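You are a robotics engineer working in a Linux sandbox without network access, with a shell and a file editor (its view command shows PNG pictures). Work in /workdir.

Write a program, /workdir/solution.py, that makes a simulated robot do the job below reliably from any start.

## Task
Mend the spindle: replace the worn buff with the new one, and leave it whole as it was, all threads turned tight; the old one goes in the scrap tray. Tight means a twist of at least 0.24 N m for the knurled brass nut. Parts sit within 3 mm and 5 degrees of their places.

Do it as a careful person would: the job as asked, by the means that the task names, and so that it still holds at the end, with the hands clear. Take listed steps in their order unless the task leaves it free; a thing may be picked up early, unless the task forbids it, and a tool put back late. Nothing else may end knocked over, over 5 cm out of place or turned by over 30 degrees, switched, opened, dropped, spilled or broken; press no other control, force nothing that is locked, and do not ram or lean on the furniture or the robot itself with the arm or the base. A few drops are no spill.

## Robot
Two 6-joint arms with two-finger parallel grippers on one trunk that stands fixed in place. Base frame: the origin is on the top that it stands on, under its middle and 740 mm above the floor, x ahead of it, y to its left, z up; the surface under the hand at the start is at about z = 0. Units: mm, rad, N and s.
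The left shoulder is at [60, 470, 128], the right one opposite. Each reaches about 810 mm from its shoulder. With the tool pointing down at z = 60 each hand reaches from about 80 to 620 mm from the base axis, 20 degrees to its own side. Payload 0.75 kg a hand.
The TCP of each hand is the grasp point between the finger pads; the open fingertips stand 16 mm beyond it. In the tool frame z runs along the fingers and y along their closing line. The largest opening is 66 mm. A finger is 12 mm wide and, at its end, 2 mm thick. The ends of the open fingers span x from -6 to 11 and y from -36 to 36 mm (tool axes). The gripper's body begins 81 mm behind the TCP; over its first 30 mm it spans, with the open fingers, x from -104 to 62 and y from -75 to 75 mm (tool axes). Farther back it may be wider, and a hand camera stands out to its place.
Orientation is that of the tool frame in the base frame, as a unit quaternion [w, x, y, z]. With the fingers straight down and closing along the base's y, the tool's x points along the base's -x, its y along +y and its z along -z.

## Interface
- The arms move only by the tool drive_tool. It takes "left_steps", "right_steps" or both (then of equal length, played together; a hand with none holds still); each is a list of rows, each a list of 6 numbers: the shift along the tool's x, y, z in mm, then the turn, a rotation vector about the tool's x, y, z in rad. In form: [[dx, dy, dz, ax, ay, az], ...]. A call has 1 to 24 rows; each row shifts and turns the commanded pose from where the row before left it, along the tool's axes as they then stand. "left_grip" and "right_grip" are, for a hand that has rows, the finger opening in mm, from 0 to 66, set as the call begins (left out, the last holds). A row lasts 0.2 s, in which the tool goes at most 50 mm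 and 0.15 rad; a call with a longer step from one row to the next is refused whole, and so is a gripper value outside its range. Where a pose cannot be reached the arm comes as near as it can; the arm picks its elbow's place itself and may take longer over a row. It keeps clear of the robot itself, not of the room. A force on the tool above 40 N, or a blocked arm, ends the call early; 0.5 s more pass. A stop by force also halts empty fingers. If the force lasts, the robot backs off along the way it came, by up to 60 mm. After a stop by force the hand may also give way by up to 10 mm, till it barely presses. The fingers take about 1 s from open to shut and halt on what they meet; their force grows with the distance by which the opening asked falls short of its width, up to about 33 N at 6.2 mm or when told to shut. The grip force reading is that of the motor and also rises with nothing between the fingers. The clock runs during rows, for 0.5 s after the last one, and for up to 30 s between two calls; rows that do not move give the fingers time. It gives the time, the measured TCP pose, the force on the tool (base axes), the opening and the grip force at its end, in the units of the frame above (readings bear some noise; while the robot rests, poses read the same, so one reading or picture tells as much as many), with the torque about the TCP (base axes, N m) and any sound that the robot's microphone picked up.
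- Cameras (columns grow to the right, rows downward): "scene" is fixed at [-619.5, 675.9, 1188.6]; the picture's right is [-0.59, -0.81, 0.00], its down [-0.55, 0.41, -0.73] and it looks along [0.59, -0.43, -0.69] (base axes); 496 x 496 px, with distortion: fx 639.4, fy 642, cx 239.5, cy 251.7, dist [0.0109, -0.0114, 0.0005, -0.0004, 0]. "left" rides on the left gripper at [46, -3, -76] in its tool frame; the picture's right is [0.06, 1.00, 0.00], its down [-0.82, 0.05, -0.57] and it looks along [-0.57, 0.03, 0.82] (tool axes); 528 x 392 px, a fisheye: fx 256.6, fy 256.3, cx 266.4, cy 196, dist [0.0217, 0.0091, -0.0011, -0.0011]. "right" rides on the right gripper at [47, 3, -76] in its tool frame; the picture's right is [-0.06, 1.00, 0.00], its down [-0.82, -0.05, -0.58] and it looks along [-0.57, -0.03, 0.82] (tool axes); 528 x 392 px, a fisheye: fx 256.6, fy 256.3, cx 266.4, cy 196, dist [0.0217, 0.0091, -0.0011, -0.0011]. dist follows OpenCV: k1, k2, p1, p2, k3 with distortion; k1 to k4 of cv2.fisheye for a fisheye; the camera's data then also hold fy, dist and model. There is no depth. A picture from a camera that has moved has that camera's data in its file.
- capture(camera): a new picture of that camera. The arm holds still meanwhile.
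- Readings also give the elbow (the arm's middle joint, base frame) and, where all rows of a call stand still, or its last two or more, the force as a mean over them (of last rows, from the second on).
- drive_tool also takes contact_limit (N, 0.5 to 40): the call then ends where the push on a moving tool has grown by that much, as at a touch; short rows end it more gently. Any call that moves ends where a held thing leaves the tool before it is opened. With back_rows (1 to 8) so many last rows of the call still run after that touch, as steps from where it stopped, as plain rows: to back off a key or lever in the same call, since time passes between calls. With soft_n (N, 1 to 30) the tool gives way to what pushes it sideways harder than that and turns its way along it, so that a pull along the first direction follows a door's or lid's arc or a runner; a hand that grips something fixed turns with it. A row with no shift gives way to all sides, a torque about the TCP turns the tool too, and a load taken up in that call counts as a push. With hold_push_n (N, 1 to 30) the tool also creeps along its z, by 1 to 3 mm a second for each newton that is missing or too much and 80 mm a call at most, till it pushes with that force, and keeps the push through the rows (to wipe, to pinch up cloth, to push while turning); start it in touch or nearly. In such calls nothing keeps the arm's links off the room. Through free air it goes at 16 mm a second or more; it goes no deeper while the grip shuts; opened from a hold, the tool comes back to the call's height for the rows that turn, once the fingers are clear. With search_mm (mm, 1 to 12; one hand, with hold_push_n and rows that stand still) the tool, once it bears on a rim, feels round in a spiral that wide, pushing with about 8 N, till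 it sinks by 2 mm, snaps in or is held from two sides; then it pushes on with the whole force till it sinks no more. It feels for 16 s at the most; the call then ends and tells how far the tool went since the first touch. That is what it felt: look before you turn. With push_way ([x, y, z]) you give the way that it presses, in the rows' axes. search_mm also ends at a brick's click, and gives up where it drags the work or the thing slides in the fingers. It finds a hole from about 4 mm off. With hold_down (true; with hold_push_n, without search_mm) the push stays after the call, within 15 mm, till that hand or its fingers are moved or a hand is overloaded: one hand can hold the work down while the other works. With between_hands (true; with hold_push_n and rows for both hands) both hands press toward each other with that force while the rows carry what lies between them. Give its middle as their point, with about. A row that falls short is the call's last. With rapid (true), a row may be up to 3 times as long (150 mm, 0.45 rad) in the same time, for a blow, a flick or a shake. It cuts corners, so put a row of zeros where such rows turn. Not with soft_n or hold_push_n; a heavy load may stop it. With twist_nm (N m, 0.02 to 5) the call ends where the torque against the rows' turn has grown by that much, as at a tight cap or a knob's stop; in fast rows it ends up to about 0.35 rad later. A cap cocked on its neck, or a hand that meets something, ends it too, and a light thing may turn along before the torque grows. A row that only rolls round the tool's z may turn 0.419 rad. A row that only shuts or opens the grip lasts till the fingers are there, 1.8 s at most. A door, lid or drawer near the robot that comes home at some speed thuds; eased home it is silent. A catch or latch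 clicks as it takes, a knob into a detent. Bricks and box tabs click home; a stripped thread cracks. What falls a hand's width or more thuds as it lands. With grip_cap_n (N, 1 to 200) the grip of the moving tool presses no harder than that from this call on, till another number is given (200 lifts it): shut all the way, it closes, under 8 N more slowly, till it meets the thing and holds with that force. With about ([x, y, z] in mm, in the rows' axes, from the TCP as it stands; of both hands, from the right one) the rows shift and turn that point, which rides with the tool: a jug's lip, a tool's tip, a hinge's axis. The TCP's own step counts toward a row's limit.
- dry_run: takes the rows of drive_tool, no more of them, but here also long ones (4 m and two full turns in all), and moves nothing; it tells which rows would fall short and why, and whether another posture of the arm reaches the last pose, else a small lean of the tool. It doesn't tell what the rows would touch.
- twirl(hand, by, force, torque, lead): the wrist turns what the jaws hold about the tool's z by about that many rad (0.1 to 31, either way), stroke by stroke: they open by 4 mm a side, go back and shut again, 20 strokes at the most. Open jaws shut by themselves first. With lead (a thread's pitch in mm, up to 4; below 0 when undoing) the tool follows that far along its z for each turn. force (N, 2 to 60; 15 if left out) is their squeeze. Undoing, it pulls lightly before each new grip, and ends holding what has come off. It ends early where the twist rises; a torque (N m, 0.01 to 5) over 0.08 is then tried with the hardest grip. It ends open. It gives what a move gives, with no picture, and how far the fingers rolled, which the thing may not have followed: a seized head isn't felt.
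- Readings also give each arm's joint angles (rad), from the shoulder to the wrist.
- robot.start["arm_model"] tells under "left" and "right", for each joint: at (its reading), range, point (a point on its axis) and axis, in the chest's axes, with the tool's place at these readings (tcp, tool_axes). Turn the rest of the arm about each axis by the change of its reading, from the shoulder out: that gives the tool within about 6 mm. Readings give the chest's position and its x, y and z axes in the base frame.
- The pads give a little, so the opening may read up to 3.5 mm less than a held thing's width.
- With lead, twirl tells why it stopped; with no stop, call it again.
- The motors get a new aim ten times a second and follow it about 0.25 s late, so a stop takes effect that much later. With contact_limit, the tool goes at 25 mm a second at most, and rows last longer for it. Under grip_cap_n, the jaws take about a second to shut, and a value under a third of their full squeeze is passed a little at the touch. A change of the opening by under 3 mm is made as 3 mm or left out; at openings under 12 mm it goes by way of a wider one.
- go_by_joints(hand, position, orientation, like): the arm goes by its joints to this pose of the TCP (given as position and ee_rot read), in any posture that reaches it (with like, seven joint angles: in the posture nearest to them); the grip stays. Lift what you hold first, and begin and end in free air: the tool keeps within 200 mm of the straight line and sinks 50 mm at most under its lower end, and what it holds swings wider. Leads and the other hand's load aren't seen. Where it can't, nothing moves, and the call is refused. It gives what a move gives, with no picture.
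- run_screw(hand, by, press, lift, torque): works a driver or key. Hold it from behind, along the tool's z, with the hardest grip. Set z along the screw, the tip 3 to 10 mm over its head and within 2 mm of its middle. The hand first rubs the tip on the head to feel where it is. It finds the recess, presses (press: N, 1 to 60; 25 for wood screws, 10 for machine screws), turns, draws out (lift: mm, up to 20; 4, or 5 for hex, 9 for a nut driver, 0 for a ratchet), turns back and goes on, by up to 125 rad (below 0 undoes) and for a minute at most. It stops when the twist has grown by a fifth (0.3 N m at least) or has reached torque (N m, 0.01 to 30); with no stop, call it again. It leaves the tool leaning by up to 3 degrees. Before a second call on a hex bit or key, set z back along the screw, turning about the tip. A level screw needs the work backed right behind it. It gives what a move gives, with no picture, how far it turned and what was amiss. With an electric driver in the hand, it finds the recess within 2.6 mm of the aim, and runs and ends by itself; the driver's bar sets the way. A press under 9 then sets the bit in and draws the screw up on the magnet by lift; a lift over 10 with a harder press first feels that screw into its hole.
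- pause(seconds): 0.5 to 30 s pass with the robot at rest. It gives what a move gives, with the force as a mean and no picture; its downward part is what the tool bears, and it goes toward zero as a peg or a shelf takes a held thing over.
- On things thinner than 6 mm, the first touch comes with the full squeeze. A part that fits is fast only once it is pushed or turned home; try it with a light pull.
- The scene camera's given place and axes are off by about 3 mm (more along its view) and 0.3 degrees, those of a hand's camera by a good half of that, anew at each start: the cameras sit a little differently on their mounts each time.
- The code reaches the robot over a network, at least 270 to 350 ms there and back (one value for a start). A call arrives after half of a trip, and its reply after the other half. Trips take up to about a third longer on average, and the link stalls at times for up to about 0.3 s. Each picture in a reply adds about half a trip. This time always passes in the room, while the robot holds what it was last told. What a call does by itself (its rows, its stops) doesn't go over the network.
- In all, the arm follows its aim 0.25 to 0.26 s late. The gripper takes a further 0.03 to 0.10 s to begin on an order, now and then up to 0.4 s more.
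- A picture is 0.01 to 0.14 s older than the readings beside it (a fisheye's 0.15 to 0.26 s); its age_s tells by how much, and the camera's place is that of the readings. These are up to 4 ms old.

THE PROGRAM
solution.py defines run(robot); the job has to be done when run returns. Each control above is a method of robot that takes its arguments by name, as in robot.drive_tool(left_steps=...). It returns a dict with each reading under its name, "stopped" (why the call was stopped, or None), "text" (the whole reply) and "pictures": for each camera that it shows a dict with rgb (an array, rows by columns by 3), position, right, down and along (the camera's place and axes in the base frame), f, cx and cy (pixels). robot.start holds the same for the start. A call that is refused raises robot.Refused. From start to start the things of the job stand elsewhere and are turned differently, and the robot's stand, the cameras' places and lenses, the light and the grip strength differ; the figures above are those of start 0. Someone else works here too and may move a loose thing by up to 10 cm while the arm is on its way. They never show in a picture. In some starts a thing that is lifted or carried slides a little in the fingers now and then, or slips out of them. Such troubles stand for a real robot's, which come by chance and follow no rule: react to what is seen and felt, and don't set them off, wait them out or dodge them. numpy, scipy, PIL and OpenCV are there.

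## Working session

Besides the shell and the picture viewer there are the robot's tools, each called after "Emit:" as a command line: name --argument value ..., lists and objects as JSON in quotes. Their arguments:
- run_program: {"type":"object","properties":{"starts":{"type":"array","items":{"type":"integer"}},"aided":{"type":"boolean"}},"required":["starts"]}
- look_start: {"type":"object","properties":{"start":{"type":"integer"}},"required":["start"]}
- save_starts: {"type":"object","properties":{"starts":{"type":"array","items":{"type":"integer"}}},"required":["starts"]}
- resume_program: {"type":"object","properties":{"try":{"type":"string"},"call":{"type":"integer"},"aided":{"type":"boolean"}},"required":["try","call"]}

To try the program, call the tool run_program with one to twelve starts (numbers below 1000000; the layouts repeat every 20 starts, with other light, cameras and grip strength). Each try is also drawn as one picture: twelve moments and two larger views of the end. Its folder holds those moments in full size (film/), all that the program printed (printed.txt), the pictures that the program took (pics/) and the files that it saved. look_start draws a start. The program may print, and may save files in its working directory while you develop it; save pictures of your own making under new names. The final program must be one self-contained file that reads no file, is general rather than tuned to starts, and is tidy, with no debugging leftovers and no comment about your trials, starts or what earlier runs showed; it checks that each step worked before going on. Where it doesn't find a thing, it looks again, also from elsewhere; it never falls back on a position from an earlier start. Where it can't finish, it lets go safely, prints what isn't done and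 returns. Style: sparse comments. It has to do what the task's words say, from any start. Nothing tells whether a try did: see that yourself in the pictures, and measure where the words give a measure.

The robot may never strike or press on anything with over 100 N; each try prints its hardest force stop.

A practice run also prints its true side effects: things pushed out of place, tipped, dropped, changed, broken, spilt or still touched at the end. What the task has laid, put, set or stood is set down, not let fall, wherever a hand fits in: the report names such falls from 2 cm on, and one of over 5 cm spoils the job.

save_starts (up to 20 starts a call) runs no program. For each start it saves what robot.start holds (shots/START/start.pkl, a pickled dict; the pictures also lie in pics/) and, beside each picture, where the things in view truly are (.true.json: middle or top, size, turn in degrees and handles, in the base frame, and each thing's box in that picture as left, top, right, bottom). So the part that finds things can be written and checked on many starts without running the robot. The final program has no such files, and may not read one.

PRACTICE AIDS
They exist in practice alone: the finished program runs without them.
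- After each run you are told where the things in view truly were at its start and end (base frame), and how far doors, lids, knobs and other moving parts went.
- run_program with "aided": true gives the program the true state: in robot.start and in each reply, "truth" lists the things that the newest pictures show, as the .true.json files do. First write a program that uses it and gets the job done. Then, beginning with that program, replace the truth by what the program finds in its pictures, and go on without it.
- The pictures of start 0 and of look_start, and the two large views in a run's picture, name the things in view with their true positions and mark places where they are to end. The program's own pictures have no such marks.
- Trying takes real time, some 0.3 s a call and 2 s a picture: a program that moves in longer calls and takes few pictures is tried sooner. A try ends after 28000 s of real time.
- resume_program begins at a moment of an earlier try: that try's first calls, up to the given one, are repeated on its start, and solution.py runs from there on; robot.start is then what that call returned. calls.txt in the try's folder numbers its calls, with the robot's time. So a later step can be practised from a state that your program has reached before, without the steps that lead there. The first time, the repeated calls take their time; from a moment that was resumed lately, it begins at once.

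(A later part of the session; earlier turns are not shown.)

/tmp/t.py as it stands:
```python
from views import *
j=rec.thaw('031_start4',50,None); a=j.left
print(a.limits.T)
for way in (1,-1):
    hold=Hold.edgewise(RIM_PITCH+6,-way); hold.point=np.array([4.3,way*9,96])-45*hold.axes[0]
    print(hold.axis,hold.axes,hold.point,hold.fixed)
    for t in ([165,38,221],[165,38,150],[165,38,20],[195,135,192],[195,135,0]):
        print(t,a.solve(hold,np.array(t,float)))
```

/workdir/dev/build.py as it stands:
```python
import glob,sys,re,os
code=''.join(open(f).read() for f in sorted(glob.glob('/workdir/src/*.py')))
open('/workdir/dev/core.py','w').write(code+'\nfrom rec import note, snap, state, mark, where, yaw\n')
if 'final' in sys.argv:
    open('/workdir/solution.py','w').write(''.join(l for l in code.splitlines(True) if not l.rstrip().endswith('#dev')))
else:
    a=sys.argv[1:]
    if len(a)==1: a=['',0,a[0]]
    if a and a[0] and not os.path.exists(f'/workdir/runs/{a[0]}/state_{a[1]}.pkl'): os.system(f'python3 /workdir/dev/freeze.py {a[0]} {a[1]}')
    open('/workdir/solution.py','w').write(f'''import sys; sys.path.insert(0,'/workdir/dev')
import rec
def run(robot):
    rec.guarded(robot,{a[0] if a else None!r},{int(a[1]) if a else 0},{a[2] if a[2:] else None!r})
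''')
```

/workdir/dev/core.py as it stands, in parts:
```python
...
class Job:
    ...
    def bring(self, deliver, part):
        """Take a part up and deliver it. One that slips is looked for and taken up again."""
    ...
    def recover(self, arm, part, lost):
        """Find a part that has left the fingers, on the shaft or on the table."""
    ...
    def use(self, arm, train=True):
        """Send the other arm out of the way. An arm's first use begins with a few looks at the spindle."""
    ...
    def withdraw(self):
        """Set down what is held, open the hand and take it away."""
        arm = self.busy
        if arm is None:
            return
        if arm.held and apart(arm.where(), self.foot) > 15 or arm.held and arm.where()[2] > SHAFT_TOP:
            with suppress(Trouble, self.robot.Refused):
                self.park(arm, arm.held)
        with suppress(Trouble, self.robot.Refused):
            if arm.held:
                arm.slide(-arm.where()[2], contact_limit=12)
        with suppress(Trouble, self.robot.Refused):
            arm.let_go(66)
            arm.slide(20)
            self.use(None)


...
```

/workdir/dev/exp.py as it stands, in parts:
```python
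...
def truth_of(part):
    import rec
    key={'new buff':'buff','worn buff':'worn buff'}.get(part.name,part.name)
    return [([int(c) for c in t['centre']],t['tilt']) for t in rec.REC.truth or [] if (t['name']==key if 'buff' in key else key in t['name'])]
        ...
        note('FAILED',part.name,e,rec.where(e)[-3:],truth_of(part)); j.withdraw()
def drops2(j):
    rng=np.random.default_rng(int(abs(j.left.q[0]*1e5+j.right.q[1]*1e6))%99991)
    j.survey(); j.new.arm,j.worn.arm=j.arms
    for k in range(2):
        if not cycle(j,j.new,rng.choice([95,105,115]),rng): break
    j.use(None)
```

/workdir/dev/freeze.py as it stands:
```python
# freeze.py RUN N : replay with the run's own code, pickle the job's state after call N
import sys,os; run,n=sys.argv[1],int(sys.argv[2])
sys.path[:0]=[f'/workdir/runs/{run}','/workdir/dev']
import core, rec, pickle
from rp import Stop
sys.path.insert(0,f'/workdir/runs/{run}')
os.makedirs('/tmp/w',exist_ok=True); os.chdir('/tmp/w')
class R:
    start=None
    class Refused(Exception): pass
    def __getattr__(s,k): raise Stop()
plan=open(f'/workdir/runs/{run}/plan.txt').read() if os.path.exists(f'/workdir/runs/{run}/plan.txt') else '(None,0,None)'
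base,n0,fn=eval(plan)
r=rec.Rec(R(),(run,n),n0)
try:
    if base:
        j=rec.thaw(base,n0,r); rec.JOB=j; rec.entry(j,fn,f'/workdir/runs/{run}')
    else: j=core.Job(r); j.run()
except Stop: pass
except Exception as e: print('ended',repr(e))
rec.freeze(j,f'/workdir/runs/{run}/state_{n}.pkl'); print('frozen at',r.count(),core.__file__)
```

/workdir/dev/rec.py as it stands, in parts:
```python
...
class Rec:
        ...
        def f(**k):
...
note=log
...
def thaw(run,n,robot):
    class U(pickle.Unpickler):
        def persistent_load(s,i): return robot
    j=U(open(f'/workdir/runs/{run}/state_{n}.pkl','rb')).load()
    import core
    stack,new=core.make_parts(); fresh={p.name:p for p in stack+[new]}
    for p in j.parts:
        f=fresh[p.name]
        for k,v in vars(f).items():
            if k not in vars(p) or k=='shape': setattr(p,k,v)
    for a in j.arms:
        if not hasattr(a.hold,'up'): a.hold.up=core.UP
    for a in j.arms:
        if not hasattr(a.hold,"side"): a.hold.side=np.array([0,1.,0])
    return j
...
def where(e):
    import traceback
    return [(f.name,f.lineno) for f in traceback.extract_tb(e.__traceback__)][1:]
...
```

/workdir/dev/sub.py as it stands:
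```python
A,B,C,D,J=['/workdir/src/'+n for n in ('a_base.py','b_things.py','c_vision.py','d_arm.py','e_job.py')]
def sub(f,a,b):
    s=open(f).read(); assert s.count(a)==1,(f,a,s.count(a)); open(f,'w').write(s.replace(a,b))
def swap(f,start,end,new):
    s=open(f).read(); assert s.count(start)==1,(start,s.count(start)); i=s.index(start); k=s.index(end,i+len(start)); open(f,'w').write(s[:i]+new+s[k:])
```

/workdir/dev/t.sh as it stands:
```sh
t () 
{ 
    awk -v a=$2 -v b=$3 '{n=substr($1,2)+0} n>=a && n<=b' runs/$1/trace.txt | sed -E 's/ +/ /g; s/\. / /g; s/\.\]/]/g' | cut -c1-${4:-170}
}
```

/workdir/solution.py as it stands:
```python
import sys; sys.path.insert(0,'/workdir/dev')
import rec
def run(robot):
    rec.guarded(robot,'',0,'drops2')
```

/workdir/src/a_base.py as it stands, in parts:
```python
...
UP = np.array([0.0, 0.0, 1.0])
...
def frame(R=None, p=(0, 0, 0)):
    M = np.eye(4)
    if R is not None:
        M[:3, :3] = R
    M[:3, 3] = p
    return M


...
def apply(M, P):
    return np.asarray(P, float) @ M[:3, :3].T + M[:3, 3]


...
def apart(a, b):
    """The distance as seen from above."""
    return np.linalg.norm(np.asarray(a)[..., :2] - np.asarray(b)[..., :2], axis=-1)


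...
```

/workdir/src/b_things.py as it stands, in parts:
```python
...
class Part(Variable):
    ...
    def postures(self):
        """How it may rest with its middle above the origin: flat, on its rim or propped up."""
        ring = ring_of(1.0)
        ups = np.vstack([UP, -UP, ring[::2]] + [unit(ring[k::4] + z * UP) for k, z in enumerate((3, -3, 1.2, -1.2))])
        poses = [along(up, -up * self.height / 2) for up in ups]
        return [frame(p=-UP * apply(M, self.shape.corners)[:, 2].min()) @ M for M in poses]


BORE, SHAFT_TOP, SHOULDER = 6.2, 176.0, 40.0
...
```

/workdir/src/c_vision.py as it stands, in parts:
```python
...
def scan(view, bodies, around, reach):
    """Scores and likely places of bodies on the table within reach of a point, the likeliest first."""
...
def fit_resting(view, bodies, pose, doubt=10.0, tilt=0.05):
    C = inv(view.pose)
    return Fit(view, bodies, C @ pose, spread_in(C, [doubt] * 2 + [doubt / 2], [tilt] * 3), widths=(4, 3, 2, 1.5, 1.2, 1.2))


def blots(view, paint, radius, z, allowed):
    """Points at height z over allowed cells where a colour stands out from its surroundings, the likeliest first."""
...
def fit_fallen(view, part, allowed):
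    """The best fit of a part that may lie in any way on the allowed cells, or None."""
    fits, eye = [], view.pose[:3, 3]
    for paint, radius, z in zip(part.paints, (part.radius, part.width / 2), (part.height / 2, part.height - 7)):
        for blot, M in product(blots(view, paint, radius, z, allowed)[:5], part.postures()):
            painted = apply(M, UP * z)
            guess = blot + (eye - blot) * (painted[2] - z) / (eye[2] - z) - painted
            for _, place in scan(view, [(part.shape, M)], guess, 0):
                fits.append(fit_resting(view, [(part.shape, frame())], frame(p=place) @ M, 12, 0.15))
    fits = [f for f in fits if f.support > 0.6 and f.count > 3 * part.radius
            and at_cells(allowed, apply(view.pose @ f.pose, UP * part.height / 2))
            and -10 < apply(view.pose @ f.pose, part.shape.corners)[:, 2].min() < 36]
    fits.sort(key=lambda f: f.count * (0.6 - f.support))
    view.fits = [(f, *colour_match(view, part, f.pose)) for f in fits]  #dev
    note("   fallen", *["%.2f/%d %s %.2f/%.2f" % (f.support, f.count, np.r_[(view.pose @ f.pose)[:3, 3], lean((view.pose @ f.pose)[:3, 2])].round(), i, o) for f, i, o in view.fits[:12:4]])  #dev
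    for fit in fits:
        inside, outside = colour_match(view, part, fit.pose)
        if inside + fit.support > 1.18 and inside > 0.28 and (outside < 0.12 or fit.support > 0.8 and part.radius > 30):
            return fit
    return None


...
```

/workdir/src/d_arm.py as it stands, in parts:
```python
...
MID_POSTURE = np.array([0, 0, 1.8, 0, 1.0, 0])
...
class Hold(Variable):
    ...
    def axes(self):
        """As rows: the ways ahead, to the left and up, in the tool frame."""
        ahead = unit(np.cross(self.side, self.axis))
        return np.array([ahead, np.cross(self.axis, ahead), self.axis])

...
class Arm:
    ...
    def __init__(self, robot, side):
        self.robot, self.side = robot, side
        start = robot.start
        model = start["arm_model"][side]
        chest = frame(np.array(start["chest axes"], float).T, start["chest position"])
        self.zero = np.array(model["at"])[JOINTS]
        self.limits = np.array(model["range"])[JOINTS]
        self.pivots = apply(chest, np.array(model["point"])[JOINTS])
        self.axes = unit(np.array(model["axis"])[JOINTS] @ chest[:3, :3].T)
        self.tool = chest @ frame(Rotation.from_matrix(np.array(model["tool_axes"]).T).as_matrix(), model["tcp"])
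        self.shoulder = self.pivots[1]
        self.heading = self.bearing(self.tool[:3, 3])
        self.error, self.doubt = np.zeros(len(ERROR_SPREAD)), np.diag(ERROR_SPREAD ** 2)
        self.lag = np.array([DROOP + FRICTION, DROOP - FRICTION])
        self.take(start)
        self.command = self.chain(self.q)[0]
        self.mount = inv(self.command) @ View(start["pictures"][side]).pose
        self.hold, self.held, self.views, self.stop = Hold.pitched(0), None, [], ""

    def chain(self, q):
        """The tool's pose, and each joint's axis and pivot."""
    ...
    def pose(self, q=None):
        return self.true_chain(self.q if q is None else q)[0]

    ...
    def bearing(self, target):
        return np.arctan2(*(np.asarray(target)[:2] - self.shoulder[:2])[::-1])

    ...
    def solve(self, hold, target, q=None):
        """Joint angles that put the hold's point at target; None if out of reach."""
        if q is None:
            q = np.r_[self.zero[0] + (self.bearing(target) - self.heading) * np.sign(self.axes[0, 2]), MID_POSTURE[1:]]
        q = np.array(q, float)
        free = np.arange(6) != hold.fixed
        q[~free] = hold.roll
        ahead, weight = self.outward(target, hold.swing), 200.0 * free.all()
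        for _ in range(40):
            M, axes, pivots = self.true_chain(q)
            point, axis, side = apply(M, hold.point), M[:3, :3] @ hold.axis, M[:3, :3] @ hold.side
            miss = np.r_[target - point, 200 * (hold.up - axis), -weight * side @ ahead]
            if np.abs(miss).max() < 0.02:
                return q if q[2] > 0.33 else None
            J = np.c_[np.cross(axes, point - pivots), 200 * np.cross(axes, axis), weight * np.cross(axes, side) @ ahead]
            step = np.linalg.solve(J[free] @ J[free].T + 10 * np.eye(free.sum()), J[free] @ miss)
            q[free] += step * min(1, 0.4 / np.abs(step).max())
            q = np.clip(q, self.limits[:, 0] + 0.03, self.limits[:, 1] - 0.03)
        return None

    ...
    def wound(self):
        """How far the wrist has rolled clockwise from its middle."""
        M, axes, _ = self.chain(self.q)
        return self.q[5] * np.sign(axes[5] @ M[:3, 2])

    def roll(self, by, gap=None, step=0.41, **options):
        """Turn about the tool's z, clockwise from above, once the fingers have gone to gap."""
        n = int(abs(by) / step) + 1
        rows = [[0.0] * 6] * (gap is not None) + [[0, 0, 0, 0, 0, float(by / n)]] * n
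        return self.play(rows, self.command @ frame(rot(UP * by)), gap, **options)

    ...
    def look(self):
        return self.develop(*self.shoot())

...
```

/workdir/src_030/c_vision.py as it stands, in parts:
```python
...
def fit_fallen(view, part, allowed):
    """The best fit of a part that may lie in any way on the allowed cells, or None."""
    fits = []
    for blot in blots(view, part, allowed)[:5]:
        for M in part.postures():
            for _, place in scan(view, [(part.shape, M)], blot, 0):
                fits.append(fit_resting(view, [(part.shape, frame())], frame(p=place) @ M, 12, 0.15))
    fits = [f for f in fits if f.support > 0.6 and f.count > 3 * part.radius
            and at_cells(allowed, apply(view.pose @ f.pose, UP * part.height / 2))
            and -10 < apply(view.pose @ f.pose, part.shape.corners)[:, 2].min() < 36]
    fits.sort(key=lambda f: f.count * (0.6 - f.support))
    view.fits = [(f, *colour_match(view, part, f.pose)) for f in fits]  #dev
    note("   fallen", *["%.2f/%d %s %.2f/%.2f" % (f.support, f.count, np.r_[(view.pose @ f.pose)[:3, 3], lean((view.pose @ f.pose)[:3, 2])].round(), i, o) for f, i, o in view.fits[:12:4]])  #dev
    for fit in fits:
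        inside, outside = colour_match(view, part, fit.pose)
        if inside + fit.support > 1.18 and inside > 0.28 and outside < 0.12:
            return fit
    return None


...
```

View /workdir/view/a.png

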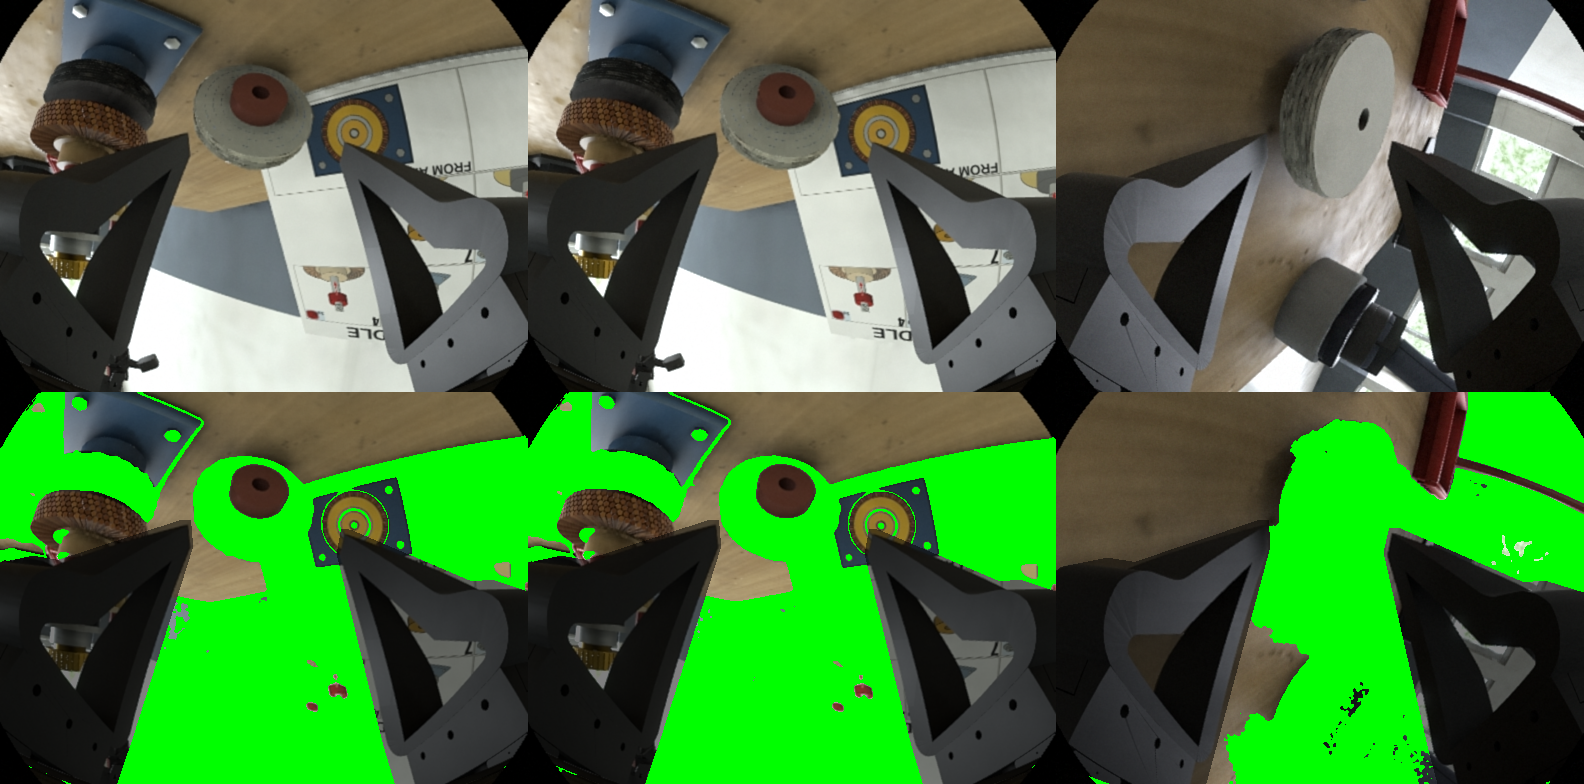

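```bash
cd /workdir && cat > /tmp/e.py <<'E'
import sys; sys.path.insert(0,'dev')
from sub import *
swap(C,'    fits, eye = [], view.pose[:3, 3]','    fits = [f for f in fits if f.support > 0.6','''    fits = []
    for paint, radius, z in zip(part.paints, (part.radius, part.width / 2), (part.height / 2, part.height - 7)):
        for M in part.postures():
            painted = apply(M, UP * z)
            for blot in blots(view, paint, radius, painted[2], allowed)[:4]:
                for _, place in scan(view, [(part.shape, M)], blot - painted, 0):
                    fits.append(fit_resting(view, [(part.shape, frame())], frame(p=place) @ M, 12, 0.15))
''')
sub(C,'fit.support > 0.8 and part.radius > 30','fit.support > 0.75 and part.radius > 30')
sub(D,'''            q = np.r_[self.zero[0] + (self.bearing(target) - self.heading) * np.sign(self.axes[0, 2]), MID_POSTURE[1:]]
''','''            q = np.r_[self.zero[0] + (self.bearing(target) - self.heading) * np.sign(self.axes[0, 2]), MID_POSTURE[1:]]
            q[4:] += hold.side[0] * np.array([-hold.side[0], self.clockwise * np.pi / 2])
''')
sub(D,'''        self.shoulder = self.pivots[1]
''','''        self.shoulder, self.clockwise = self.pivots[1], np.sign(self.axes[5] @ self.tool[:3, 2])
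''')
swap(D,'''        M, axes, _ = self.chain(self.q)
        return self.q[5] * np.sign''','''
    def roll(''','''        return self.q[5] * self.clockwise
''')
sub(J,'''        if arm.held and apart(arm.where(), self.foot) > 15 or arm.held and arm.where()[2] > SHAFT_TOP:
''','''        if arm.held in self.parts and (apart(arm.where(), self.foot) > 15 or arm.where()[2] > SHAFT_TOP):
''')
sub('dev/rec.py','''        if not hasattr(a.hold,"side")''','''        a.clockwise=np.sign(a.axes[5]@a.tool[:3,2])
        if not hasattr(a.hold,"side")''')
sub('dev/exp.py','def drops2(j):','''def repark(j):
    part=j.new
    j.bring(Job.park,part); j.busy.look(); note('PARKED',part.name,truth_of(part)); j.use(None)
def refind(j):
    j.recover(j.busy,j.new,j.lost); note('RECOVERED'); repark(j)
def drops2(j):''')
E
python3 /tmp/e.py && python3 dev/build.py 031_start4 50 repark && cd dev && python3 - <<'E'
import sys; sys.path.insert(0,'/workdir/dev'); exec(open('/tmp/t.py').read())
E
```

```text
[[-3.05 -1.82  0.03 -3.05 -1.83 -3.05]
 [ 3.05  1.22  3.11  3.05  2.2   3.05]]
[ 0.   -0.89 -0.45] [[ 0.   -0.45  0.89]
 [-1.   -0.    0.  ]
 [ 0.   -0.89 -0.45]] [ 4.3  29.43 55.9 ] 3
[165, 38, 221] [ 1.27 -0.43  2.21  0.    0.24  1.61]
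[165, 38, 150] [ 1.27 -0.34  2.39  0.   -0.03  1.61]
[165, 38, 20] [ 1.26  0.06  2.57  0.   -0.61  1.59]
[195, 135, 192] [ 1.11 -0.72  2.48  0.    0.25  1.61]
[195, 135, 0] [ 1.09 -0.01  2.85  0.   -0.82  1.59]
[ 0.    0.89 -0.45] [[-0.    0.45  0.89]
 [ 1.    0.    0.  ]
 [ 0.    0.89 -0.45]] [  4.3  -29.43  55.9 ] 3
[165, 38, 221] [ 1.29 -0.43  2.2   0.    0.26 -1.52]
[165, 38, 150] [ 1.29 -0.34  2.38  0.   -0.01 -1.53]
[165, 38, 20] [ 1.28  0.05  2.57  0.   -0.59 -1.54]
[195, 135, 192] [ 1.14 -0.71  2.48  0.    0.27 -1.52]
[195, 135, 0] [ 1.11 -0.02  2.85  0.   -0.8  -1.55]
```

Emit:
resume_program --try "031_start4" --call 50 --aided true

```text
start 4: the program ran to its end; ended at 245 s after 56 calls; force stops 0; side effects: none; picture: runs/032_start4/film.png
truly, at the start (base frame, mm): buff middle [175.0, 236.0, 16.0], turned 46.0 degrees; round horsehair brush middle [310.0, 100.0, 88.0], turned -90.0 degrees; felt burnisher middle [310.0, 100.0, 134.0], turned -90.0 degrees; clamping flange middle [310.0, 100.0, 155.0], turned -90.0 degrees; knurled brass nut middle [310.0, 100.0, 170.0], turned -90.0 degrees; worn buff middle [310.0, 100.0, 56.0], turned -90.0 degrees; scrap tray top [320.0, -230.0, 4.0], turned -90.0 degrees; scrap tray middle [320.0, -230.0, 18.0], turned -90.0 degrees; leaflet middle [488.0, 500.0, 133.0], turned -95.0 degrees
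truly, at the end (base frame, mm): buff middle [250.0, 242.0, 16.0], turned -116.0 degrees; round horsehair brush middle [310.0, 100.0, 88.0], turned -90.0 degrees; spindle spacer middle [310.0, 100.0, 112.0], turned -90.0 degrees; felt burnisher middle [310.0, 100.0, 134.0], turned -90.0 degrees; clamping flange middle [310.0, 100.0, 155.0], turned -90.0 degrees; knurled brass nut middle [310.0, 100.0, 170.0], turned -90.0 degrees; worn buff middle [310.0, 100.0, 56.0], turned -90.0 degrees; scrap tray top [320.0, -230.0, 4.0], turned -90.0 degrees; leaflet middle [488.0, 500.0, 133.0], turned -95.0 degrees; scrap tray middle [320.0, -230.0, 18.0], turned -90.0 degrees
```

```bash
cd /workdir; . dev/t.sh; t 032_start4 50 110 170
```

```text
[50 0s] == new buff park left
[51 0s] way left 57 deg 0.0 cost 0
[57 129s] confirm new buff 0.74/244 [-0.08 2.1 0.31] z 1.3 tilt 0.4
[59 135s] under [1.53 1.83 2.68] tilt [-0.5 0.1] gap 48.0 F [ 0 0 -1] M [-0.04 0.13 0 ] q6 -1.54
[61 139s] grip new buff 17.4 33.0
[62 142s] spot left [130 95 0] room 25
[67 160s] laid [ 3.39 -0.31 4.85] tilt [-1.2 0.2] gap 17.4 F [-0 -0 0] M [-0.04 -0.03 0.04] q6 1.59
[71 166s] fallen 0.82/329 [131 96 1 1] 0.75/0.03
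[72 166s] way left 0 deg 0.0 cost 0
[78 185s] fallen 0.88/325 [130 95 2 1] 0.75/0.00 0.88/296 [130 94 2 1] 0.75/0.00
[78 185s] found new buff [129.76 94.53 2.27] lean 0 off by [-0.24 -0.47 2.27]
[79 185s] way left 42 deg 0.0 cost 0
[84 199s] confirm new buff 0.90/233 [ 0.64 0.4 -1.85] z 0.4 tilt 0.3
[86 201s] confirm new buff 0.77/282 [-0.36 0.21 0.28] z 0.7 tilt 0.4
[89 208s] at [-0.5 0.89 -0.77] tilt [0.2 0.2] gap 61.8 F [ 0 -0 -1] M [-0.05 0.01 -0.02] q6 0.04
[90 210s] grip new buff 36.6 33.1
[92 212s] held new buff 0.69/252 [ 0.17 -0.04 0.32] [ 0.22 0.1 -0.2 ] gap 36.6
[92 212s] spot left [225 235 0] room 22
[95 219s] held new buff 0.68/250 [ 0.12 0.16 -0.23] [-0.24 0.09 0.22] gap 36.6
[95 219s] spot seen 0 of 517 taken 0
[97 225s] held new buff 0.67/250 [0.02 0.04 0.02] [-0.03 0.06 0.03] gap 36.6
[98 228s] lowered [2.76 1.29 3.26] tilt [-0.5 0.1] gap 36.6 F [-0 -0 -1] M [-0.05 0.03 0.05] q6 0.04
[99 230s] lowered [1.43 0.31 0.49] tilt [-0.5 -0 ] gap 36.6 F [0 1 0] M [ 0.04 -0 -0.02] q6 0.06
[103 235s] confirm new buff 0.87/238 [ 0.12 -0.43 -0.76] z -0.3 tilt 0.4
[104 235s] PARKED new buff [([250, 242, 16], 0)]
[106 244s] END
```

```bash
cd /workdir && python3 dev/build.py final && python3 -m pyflakes solution.py; python3 -c "
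import solution; print('ok')"; grep -n "note(\|snap(\|mark(\|state(" solution.py; wc solution.py; cp -r src src_033
```

```text
ok
 1788 10709 85070 solution.py
python3.13: No module named pyflakes
```

Emit:
run_program --starts '[100,102,104,106,107,109,115,116,117,118,119,101]'

```text
start 100: the program ran to its end; ended at 914 s after 446 calls; force stops 1, the hardest at 84 N; side effects: none; picture: runs/033_start100/film.png
truly, at the start (base frame, mm): buff middle [104.0, 108.0, 16.0], turned -61.0 degrees; round horsehair brush middle [260.0, 0.0, 88.0], turned -90.0 degrees; felt burnisher middle [260.0, 0.0, 134.0], turned -90.0 degrees; clamping flange middle [260.0, 0.0, 155.0], turned -90.0 degrees; knurled brass nut middle [260.0, 0.0, 170.0], turned -90.0 degrees; worn buff middle [260.0, 0.0, 56.0], turned -90.0 degrees; scrap tray top [270.0, -330.0, 4.0], turned -90.0 degrees; leaflet middle [446.0, 340.0, 133.0], turned -86.0 degrees; scrap tray middle [270.0, -330.0, 18.0], turned -90.0 degrees
truly, at the end (base frame, mm): buff middle [260.0, 0.0, 56.0], turned -45.0 degrees; round horsehair brush middle [260.0, 0.0, 88.0], turned -91.0 degrees; spindle spacer middle [260.0, 0.0, 112.0], turned -92.0 degrees; felt burnisher middle [260.0, 0.0, 134.0], turned -91.0 degrees; clamping flange middle [260.0, 0.0, 155.0], turned -91.0 degrees; knurled brass nut middle [260.0, 0.0, 170.0], turned 117.0 degrees; worn buff middle [274.0, -327.0, 20.0], turned -123.0 degrees; scrap tray top [270.0, -330.0, 4.0], turned -90.0 degrees; leaflet middle [446.0, 340.0, 133.0], turned -86.0 degrees; scrap tray middle [270.0, -330.0, 18.0], turned -90.0 degrees

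start 102: the program ran to its end; ended at 912 s after 445 calls; force stops 0; side effects: none; picture: runs/033_start102/film.png
truly, at the start (base frame, mm): buff middle [248.0, 324.0, 16.0], turned -81.0 degrees; round horsehair brush middle [210.0, 50.0, 88.0], turned -90.0 degrees; felt burnisher middle [210.0, 50.0, 134.0], turned -90.0 degrees; clamping flange middle [210.0, 50.0, 155.0], turned -90.0 degrees; knurled brass nut middle [210.0, 50.0, 170.0], turned -90.0 degrees; worn buff middle [210.0, 50.0, 56.0], turned -90.0 degrees; scrap tray top [220.0, -280.0, 4.0], turned -90.0 degrees; leaflet middle [503.0, 218.0, 133.0], turned -105.0 degrees; scrap tray middle [220.0, -280.0, 18.0], turned -90.0 degrees
truly, at the end (base frame, mm): buff middle [210.0, 50.0, 56.0], turned -113.0 degrees; round horsehair brush middle [210.0, 50.0, 88.0], turned -93.0 degrees; felt burnisher middle [210.0, 50.0, 134.0], turned -83.0 degrees; clamping flange middle [210.0, 50.0, 155.0], turned -93.0 degrees; knurled brass nut middle [210.0, 50.0, 170.0], turned 158.0 degrees; worn buff middle [211.0, -273.0, 20.0], turned -110.0 degrees; scrap tray top [220.0, -280.0, 4.0], turned -90.0 degrees; scrap tray middle [220.0, -280.0, 18.0], turned -90.0 degrees; leaflet middle [503.0, 218.0, 133.0], turned -105.0 degrees

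start 104: the program ran to its end; ended at 881 s after 422 calls; force stops 0; side effects: none; picture: runs/033_start104/film.png
truly, at the start (base frame, mm): buff middle [175.0, 236.0, 16.0], turned 46.0 degrees; round horsehair brush middle [310.0, 100.0, 88.0], turned -90.0 degrees; felt burnisher middle [310.0, 100.0, 134.0], turned -90.0 degrees; clamping flange middle [310.0, 100.0, 155.0], turned -90.0 degrees; knurled brass nut middle [310.0, 100.0, 170.0], turned -90.0 degrees; worn buff middle [310.0, 100.0, 56.0], turned -90.0 degrees; scrap tray top [320.0, -230.0, 4.0], turned -90.0 degrees; scrap tray middle [320.0, -230.0, 18.0], turned -90.0 degrees; leaflet middle [488.0, 500.0, 133.0], turned -95.0 degrees
truly, at the end (base frame, mm): buff middle [310.0, 100.0, 56.0], turned 56.0 degrees; round horsehair brush middle [310.0, 100.0, 88.0], turned -79.0 degrees; felt burnisher middle [310.0, 100.0, 134.0], turned -87.0 degrees; clamping flange middle [310.0, 100.0, 155.0], turned -80.0 degrees; knurled brass nut middle [310.0, 100.0, 170.0], turned 128.0 degrees; worn buff middle [324.0, -228.0, 20.0], turned -113.0 degrees; scrap tray top [320.0, -230.0, 4.0], turned -90.0 degrees; leaflet middle [488.0, 500.0, 133.0], turned -95.0 degrees; scrap tray middle [320.0, -230.0, 18.0], turned -90.0 degrees

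start 106: the program ran to its end; ended at 514 s after 241 calls; force stops 0; side effects: none; picture: runs/033_start106/film.png
truly, at the start (base frame, mm): buff middle [154.0, 94.0, 16.0], turned -57.0 degrees; round horsehair brush middle [310.0, 50.0, 88.0], turned -90.0 degrees; felt burnisher middle [310.0, 50.0, 134.0], turned -90.0 degrees; clamping flange middle [310.0, 50.0, 155.0], turned -90.0 degrees; knurled brass nut middle [310.0, 50.0, 170.0], turned -90.0 degrees; worn buff middle [310.0, 50.0, 56.0], turned -90.0 degrees; scrap tray top [320.0, -280.0, 4.0], turned -90.0 degrees; scrap tray middle [320.0, -280.0, 18.0], turned -90.0 degrees; leaflet middle [488.0, 301.0, 133.0], turned -92.0 degrees
truly, at the end (base frame, mm): buff middle [310.0, 50.0, 56.0], turned -38.0 degrees; round horsehair brush middle [24.0, 139.0, 16.0], turned -118.0 degrees; spindle spacer middle [281.0, 264.0, 8.0], turned -74.0 degrees; felt burnisher middle [114.0, 212.0, 14.0], turned -106.0 degrees; clamping flange middle [173.0, -3.0, 7.0], turned -97.0 degrees; knurled brass nut middle [226.0, 203.0, 8.0], turned 147.0 degrees; worn buff middle [328.0, -277.0, 20.0], turned -120.0 degrees; scrap tray top [320.0, -280.0, 4.0], turned -90.0 degrees; leaflet middle [488.0, 301.0, 133.0], turned -92.0 degrees; scrap tray middle [320.0, -280.0, 18.0], turned -90.0 degrees
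Stopped: the new buff does not go down to its seat.
Not done: mount the new buff, mount the brush, mount the spacer, mount the burnisher, mount the flange, mount the nut, tighten the nut

start 107: the program ran to its end; ended at 952 s after 456 calls; force stops 0; side effects: none; picture: runs/033_start107/film.png
truly, at the start (base frame, mm): buff middle [335.0, 142.0, 16.0], turned -19.0 degrees; round horsehair brush middle [310.0, 0.0, 88.0], turned -90.0 degrees; felt burnisher middle [310.0, 0.0, 134.0], turned -90.0 degrees; clamping flange middle [310.0, 0.0, 155.0], turned -90.0 degrees; knurled brass nut middle [310.0, 0.0, 170.0], turned -90.0 degrees; worn buff middle [310.0, 0.0, 56.0], turned -90.0 degrees; scrap tray top [320.0, -330.0, 4.0], turned -90.0 degrees; scrap tray middle [320.0, -330.0, 18.0], turned -90.0 degrees; leaflet middle [555.0, 266.0, 133.0], turned -78.0 degrees
truly, at the end (base frame, mm): buff middle [310.0, 0.0, 56.0], turned -38.0 degrees; round horsehair brush middle [310.0, 0.0, 88.0], turned -83.0 degrees; felt burnisher middle [310.0, 0.0, 134.0], turned -83.0 degrees; clamping flange middle [310.0, 0.0, 155.0], turned -82.0 degrees; knurled brass nut middle [310.0, 0.0, 170.0], turned 111.0 degrees; worn buff middle [322.0, -329.0, 20.0], turned -123.0 degrees; scrap tray top [320.0, -330.0, 4.0], turned -90.0 degrees; scrap tray middle [320.0, -330.0, 18.0], turned -90.0 degrees; leaflet middle [555.0, 266.0, 133.0], turned -78.0 degrees

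start 109: the program ran to its end; ended at 877 s after 424 calls; force stops 0; side effects: none; picture: runs/033_start109/film.png
truly, at the start (base frame, mm): buff middle [150.0, 192.0, 16.0], turned -58.0 degrees; round horsehair brush middle [160.0, 50.0, 88.0], turned -90.0 degrees; felt burnisher middle [160.0, 50.0, 134.0], turned -90.0 degrees; clamping flange middle [160.0, 50.0, 155.0], turned -90.0 degrees; knurled brass nut middle [160.0, 50.0, 170.0], turned -90.0 degrees; worn buff middle [160.0, 50.0, 56.0], turned -90.0 degrees; scrap tray top [170.0, -280.0, 4.0], turned -90.0 degrees; leaflet middle [443.0, 231.0, 133.0], turned -98.0 degrees; scrap tray middle [170.0, -280.0, 18.0], turned -90.0 degrees
truly, at the end (base frame, mm): buff middle [160.0, 50.0, 56.0], turned -61.0 degrees; round horsehair brush middle [160.0, 50.0, 88.0], turned -81.0 degrees; felt burnisher middle [160.0, 50.0, 134.0], turned -78.0 degrees; clamping flange middle [160.0, 50.0, 155.0], turned -100.0 degrees; knurled brass nut middle [160.0, 50.0, 170.0], turned 137.0 degrees; worn buff middle [178.0, -277.0, 20.0], turned -109.0 degrees; scrap tray top [170.0, -280.0, 4.0], turned -90.0 degrees; leaflet middle [443.0, 231.0, 133.0], turned -98.0 degrees; scrap tray middle [170.0, -280.0, 18.0], turned -90.0 degrees

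start 115: the program ran to its end; ended at 466 s after 227 calls; force stops 0; side effects: none; picture: runs/033_start115/film.png
truly, at the start (base frame, mm): buff middle [212.0, 266.0, 16.0], turned -111.0 degrees; round horsehair brush middle [160.0, 100.0, 88.0], turned -90.0 degrees; felt burnisher middle [160.0, 100.0, 134.0], turned -90.0 degrees; clamping flange middle [160.0, 100.0, 155.0], turned -90.0 degrees; knurled brass nut middle [160.0, 100.0, 170.0], turned -90.0 degrees; worn buff middle [160.0, 100.0, 56.0], turned -90.0 degrees; scrap tray top [170.0, -230.0, 4.0], turned -90.0 degrees; leaflet middle [430.0, 409.0, 133.0], turned -100.0 degrees; scrap tray middle [170.0, -230.0, 18.0], turned -90.0 degrees
truly, at the end (base frame, mm): buff middle [160.0, 100.0, 56.0], turned -146.0 degrees; round horsehair brush middle [444.0, 64.0, 16.0], turned -66.0 degrees; spindle spacer middle [278.0, -29.0, 8.0], turned -84.0 degrees; felt burnisher middle [333.0, 72.0, 14.0], turned -75.0 degrees; clamping flange middle [99.0, 220.0, 7.0], turned -101.0 degrees; knurled brass nut middle [20.0, 174.0, 8.0], turned 158.0 degrees; worn buff middle [167.0, -230.0, 20.0], turned -106.0 degrees; scrap tray top [170.0, -230.0, 4.0], turned -90.0 degrees; leaflet middle [430.0, 409.0, 133.0], turned -100.0 degrees; scrap tray middle [170.0, -230.0, 18.0], turned -90.0 degrees
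Stopped: the new buff does not go down to its seat.
Not done: mount the new buff, mount the brush, mount the spacer, mount the burnisher, mount the flange, mount the nut, tighten the nut

start 116: the program ran to its end; ended at 843 s after 404 calls; force stops 0; side effects: none; picture: runs/033_start116/film.png
truly, at the start (base frame, mm): buff middle [193.0, 228.0, 16.0], turned -44.0 degrees; round horsehair brush middle [260.0, 50.0, 88.0], turned -90.0 degrees; felt burnisher middle [260.0, 50.0, 134.0], turned -90.0 degrees; clamping flange middle [260.0, 50.0, 155.0], turned -90.0 degrees; knurled brass nut middle [260.0, 50.0, 170.0], turned -90.0 degrees; worn buff middle [260.0, 50.0, 56.0], turned -90.0 degrees; scrap tray top [270.0, -280.0, 4.0], turned -90.0 degrees; scrap tray middle [270.0, -280.0, 18.0], turned -90.0 degrees; leaflet middle [531.0, 347.0, 133.0], turned -71.0 degrees
truly, at the end (base frame, mm): buff middle [260.0, 50.0, 56.0], turned -27.0 degrees; round horsehair brush middle [260.0, 50.0, 88.0], turned -85.0 degrees; felt burnisher middle [260.0, 50.0, 134.0], turned -86.0 degrees; clamping flange middle [260.0, 50.0, 155.0], turned -85.0 degrees; knurled brass nut middle [260.0, 50.0, 170.0], turned 166.0 degrees; worn buff middle [284.0, -282.0, 20.0], turned -118.0 degrees; scrap tray top [270.0, -280.0, 4.0], turned -90.0 degrees; scrap tray middle [270.0, -280.0, 18.0], turned -90.0 degrees; leaflet middle [531.0, 347.0, 133.0], turned -71.0 degrees

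start 117: the program ran to its end; ended at 922 s after 461 calls; force stops 0; side effects: none; picture: runs/033_start117/film.png
truly, at the start (base frame, mm): buff middle [175.0, 252.0, 16.0], turned 124.0 degrees; round horsehair brush middle [310.0, -50.0, 88.0], turned -90.0 degrees; felt burnisher middle [310.0, -50.0, 134.0], turned -90.0 degrees; clamping flange middle [310.0, -50.0, 155.0], turned -90.0 degrees; knurled brass nut middle [310.0, -50.0, 170.0], turned -90.0 degrees; worn buff middle [310.0, -50.0, 56.0], turned -90.0 degrees; scrap tray top [320.0, -380.0, 4.0], turned -90.0 degrees; scrap tray middle [320.0, -380.0, 18.0], turned -90.0 degrees
truly, at the end (base frame, mm): buff middle [310.0, -50.0, 56.0], turned 123.0 degrees; round horsehair brush middle [310.0, -50.0, 88.0], turned -98.0 degrees; spindle spacer middle [310.0, -50.0, 112.0], turned -97.0 degrees; felt burnisher middle [310.0, -50.0, 134.0], turned -100.0 degrees; clamping flange middle [310.0, -50.0, 155.0], turned -98.0 degrees; knurled brass nut middle [310.0, -50.0, 170.0], turned 110.0 degrees; worn buff middle [324.0, -381.0, 20.0], turned -133.0 degrees; scrap tray top [320.0, -380.0, 4.0], turned -90.0 degrees; scrap tray middle [320.0, -380.0, 18.0], turned -90.0 degrees; leaflet middle [512.0, 142.0, 133.0], turned -93.0 degrees

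start 118: the program ran to its end; ended at 968 s after 491 calls; force stops 0; side effects: none; picture: runs/033_start118/film.png
truly, at the start (base frame, mm): buff middle [200.0, 265.0, 16.0], turned 78.0 degrees; round horsehair brush middle [260.0, 150.0, 88.0], turned -90.0 degrees; felt burnisher middle [260.0, 150.0, 134.0], turned -90.0 degrees; clamping flange middle [260.0, 150.0, 155.0], turned -90.0 degrees; knurled brass nut middle [260.0, 150.0, 170.0], turned -90.0 degrees; worn buff middle [260.0, 150.0, 56.0], turned -90.0 degrees; scrap tray top [270.0, -180.0, 4.0], turned -90.0 degrees; leaflet middle [547.0, 368.0, 133.0], turned -84.0 degrees; scrap tray middle [270.0, -180.0, 18.0], turned -90.0 degrees
truly, at the end (base frame, mm): buff middle [260.0, 150.0, 56.0], turned 77.0 degrees; round horsehair brush middle [260.0, 150.0, 88.0], turned -79.0 degrees; spindle spacer middle [260.0, 150.0, 112.0], turned -87.0 degrees; felt burnisher middle [260.0, 150.0, 134.0], turned -80.0 degrees; clamping flange middle [260.0, 150.0, 155.0], turned -79.0 degrees; knurled brass nut middle [260.0, 150.0, 170.0], turned 144.0 degrees; worn buff middle [270.0, -171.0, 20.0], turned -103.0 degrees; scrap tray top [270.0, -180.0, 4.0], turned -90.0 degrees; leaflet middle [547.0, 368.0, 133.0], turned -84.0 degrees; scrap tray middle [270.0, -180.0, 18.0], turned -90.0 degrees
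the burnisher slipped away

start 119: the program ran to its end; ended at 950 s after 458 calls; force stops 0; side effects: none; picture: runs/033_start119/film.png
truly, at the start (base frame, mm): buff middle [40.0, 242.0, 16.0], turned -115.0 degrees; round horsehair brush middle [310.0, 150.0, 88.0], turned -90.0 degrees; felt burnisher middle [310.0, 150.0, 134.0], turned -90.0 degrees; clamping flange middle [310.0, 150.0, 155.0], turned -90.0 degrees; knurled brass nut middle [310.0, 150.0, 170.0], turned -90.0 degrees; worn buff middle [310.0, 150.0, 56.0], turned -90.0 degrees; scrap tray top [320.0, -180.0, 4.0], turned -90.0 degrees; leaflet middle [499.0, 556.0, 133.0], turned -81.0 degrees; scrap tray middle [320.0, -180.0, 18.0], turned -90.0 degrees
truly, at the end (base frame, mm): buff middle [310.0, 150.0, 56.0], turned -76.0 degrees; round horsehair brush middle [310.0, 150.0, 88.0], turned -86.0 degrees; felt burnisher middle [310.0, 150.0, 134.0], turned -77.0 degrees; clamping flange middle [310.0, 150.0, 155.0], turned -88.0 degrees; knurled brass nut middle [310.0, 150.0, 170.0], turned 145.0 degrees; worn buff middle [332.0, -177.0, 20.0], turned -111.0 degrees; scrap tray top [321.0, -179.0, 4.0], turned -90.0 degrees; leaflet middle [499.0, 556.0, 133.0], turned -81.0 degrees; scrap tray middle [321.0, -179.0, 18.0], turned -90.0 degrees
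the burnisher slipped away

start 101: the program ran to its end; ended at 966 s after 451 calls; force stops 0; side effects: none; picture: runs/033_start101/film.png
truly, at the start (base frame, mm): buff middle [123.0, 247.0, 16.0], turned -32.0 degrees; round horsehair brush middle [260.0, 0.0, 88.0], turned -90.0 degrees; felt burnisher middle [260.0, 0.0, 134.0], turned -90.0 degrees; clamping flange middle [260.0, 0.0, 155.0], turned -90.0 degrees; knurled brass nut middle [260.0, 0.0, 170.0], turned -90.0 degrees; worn buff middle [260.0, 0.0, 56.0], turned -90.0 degrees; scrap tray top [270.0, -330.0, 4.0], turned -90.0 degrees; scrap tray middle [270.0, -330.0, 18.0], turned -90.0 degrees; leaflet middle [518.0, 300.0, 133.0], turned -106.0 degrees
truly, at the end (base frame, mm): buff middle [260.0, 0.0, 56.0], turned -27.0 degrees; round horsehair brush middle [260.0, 0.0, 88.0], turned -88.0 degrees; felt burnisher middle [260.0, 0.0, 134.0], turned -88.0 degrees; clamping flange middle [260.0, 0.0, 155.0], turned -88.0 degrees; knurled brass nut middle [260.0, 0.0, 170.0], turned -178.0 degrees; worn buff middle [272.0, -326.0, 20.0], turned -123.0 degrees; scrap tray top [270.0, -330.0, 4.0], turned -90.0 degrees; scrap tray middle [270.0, -330.0, 18.0], turned -90.0 degrees; leaflet middle [518.0, 300.0, 133.0], turned -106.0 degrees
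```

```bash
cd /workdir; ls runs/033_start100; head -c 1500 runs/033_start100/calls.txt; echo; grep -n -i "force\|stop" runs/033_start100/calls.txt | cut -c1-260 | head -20
```

```text
calls.txt
film
film.png
pics
printed.txt
solution.py
1 0.9 s go_by_joints
2 5.6 s drive_tool
3 5.9 s capture
4 9.1 s drive_tool
5 9.5 s capture
6 12.7 s drive_tool
7 13.0 s capture
8 14.6 s go_by_joints
9 19.1 s drive_tool
10 19.4 s capture
11 22.6 s drive_tool
12 23.0 s capture
13 26.2 s drive_tool
14 26.6 s capture
15 34.2 s drive_tool
16 34.5 s capture
17 38.0 s drive_tool
18 38.4 s capture
19 41.3 s drive_tool
20 41.6 s capture
21 44.9 s drive_tool
22 46.8 s drive_tool
23 48.0 s drive_tool
24 48.3 s capture
25 51.0 s drive_tool
26 53.4 s drive_tool
27 53.8 s capture
28 55.8 s drive_tool
29 57.6 s drive_tool
30 61.9 s drive_tool
31 66.4 s drive_tool
32 66.8 s capture
33 68.8 s drive_tool
34 73.1 s drive_tool
35 77.7 s drive_tool
36 78.1 s capture
37 80.1 s drive_tool
38 82.0 s drive_tool
39 86.2 s drive_tool
40 90.4 s drive_tool
41 90.8 s capture
42 92.8 s drive_tool
43 94.7 s drive_tool
44 99.0 s drive_tool
45 103.2 s drive_tool
46 103.6 s capture
47 105.6 s drive_tool
48 107.5 s drive_tool
49 111.7 s drive_tool
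50 113.8 s drive_tool
51 114.8 s drive_tool
52 118.9 s drive_tool
53 119.2 s capture
54 121.3 s drive_tool
55 123.1 s drive_tool
56 127.6 s drive_tool
57 129.6 s drive_tool
58 130.7 s drive_tool
59 134.9 s drive_tool
60 135.3 s capture
61 139.7 s drive_tool
62 141.9 s drive_tool
63 144.0 s drive_tool
64 146.0 s drive_tool
65 148.3 s drive_tool
66 148.6 s capture
67 152.1 s drive_tool
68 152.4 s capture
69 157.4 s drive_tool
70 157.7 s capture
71 160.6 s drive_tool
72 161.7 s drive_tool
73 163.1 s drive_tool
74 165.6
```

```bash
cd /workdir && tail -22 runs/033_start106/calls.txt | cut -c1-260; echo; tail -22 runs/033_start115/calls.txt | cut -c1-260
```

```text
220 472.3 s drive_tool
221 472.7 s capture
222 476.1 s drive_tool
223 478.0 s drive_tool
224 480.3 s drive_tool
225 482.6 s drive_tool
226 485.2 s drive_tool
227 486.3 s go_by_joints
228 488.4 s drive_tool
229 489.5 s go_by_joints
230 491.6 s drive_tool
231 492.7 s go_by_joints
232 495.0 s drive_tool
233 496.1 s go_by_joints
234 499.0 s drive_tool
235 500.1 s go_by_joints
236 501.2 s drive_tool
237 502.6 s drive_tool
238 505.1 s drive_tool
239 507.2 s drive_tool
240 512.9 s drive_tool
241 514.2 s drive_tool

206 427.6 s drive_tool
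207 429.4 s drive_tool
208 431.3 s drive_tool
209 433.1 s drive_tool
210 434.9 s drive_tool
211 437.2 s drive_tool
212 439.3 s drive_tool
213 440.3 s go_by_joints
214 442.4 s drive_tool
215 443.4 s go_by_joints
216 445.4 s drive_tool
217 446.5 s go_by_joints
218 448.7 s drive_tool
219 449.7 s go_by_joints
220 451.3 s drive_tool
221 452.3 s go_by_joints
222 453.4 s drive_tool
223 454.8 s drive_tool
224 457.2 s drive_tool
225 459.3 s drive_tool
226 464.9 s drive_tool
227 466.3 s drive_tool
```

```bash
cd /workdir && for s in 100 101 102 104 107 109 116 117 118 119; do echo -n "$s: "; grep go_by runs/033_start$s/calls.txt | awk '{printf "%s(%d) ", $1, $2}'; echo; done; ls runs/033_start100/pics | wc -l; ls runs/033_start100/pics | sed -n 1,8p; cat runs/033_start100/pics/$(ls runs/033_start100/pics | sed -n 11p) | head -c 900; python3 dev/build.py
```

```text
100: 1(0) 8(14) 296(604) 328(666) 330(671) 431(885) 436(894) 442(902) 
101: 1(1) 8(15) 247(536) 249(539) 280(603) 435(932) 441(946) 447(954) 
102: 1(0) 8(14) 239(495) 270(557) 335(687) 427(879) 434(891) 441(901) 
104: 1(0) 8(14) 222(470) 408(855) 413(864) 418(870) 
107: 1(1) 8(14) 223(473) 254(536) 437(915) 444(927) 451(939) 
109: 1(0) 8(14) 264(549) 328(678) 330(681) 332(684) 334(687) 409(847) 415(858) 420(866) 
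116: 1(1) 8(14) 206(434) 390(816) 395(825) 400(831) 
117: 1(0) 8(14) 274(554) 344(688) 346(691) 443(889) 450(902) 457(911) 
118: 1(0) 8(14) 126(253) 477(940) 482(952) 487(958) 
119: 1(0) 8(14) 218(453) 304(626) 340(696) 443(918) 449(933) 454(939) 
204
000_left.json
000_left.png
000_right.json
000_right.png
000_scene.json
000_scene.png
004_left.json
004_left.png
{"position": [247.5, 417.9, 403.8], "right": [0.1964, 0.9805, 0.0016], "down": [0.7984, -0.1609, 0.5802], "along": [0.5691, -0.1128, -0.8145], "f": 256.6, "cx": 266.4, "cy": 196.0, "fy": 256.3, "dist": [0.0217, 0.0091, -0.0011, -0.0011], "model": "fisheye", "age_s": 0.232}
```

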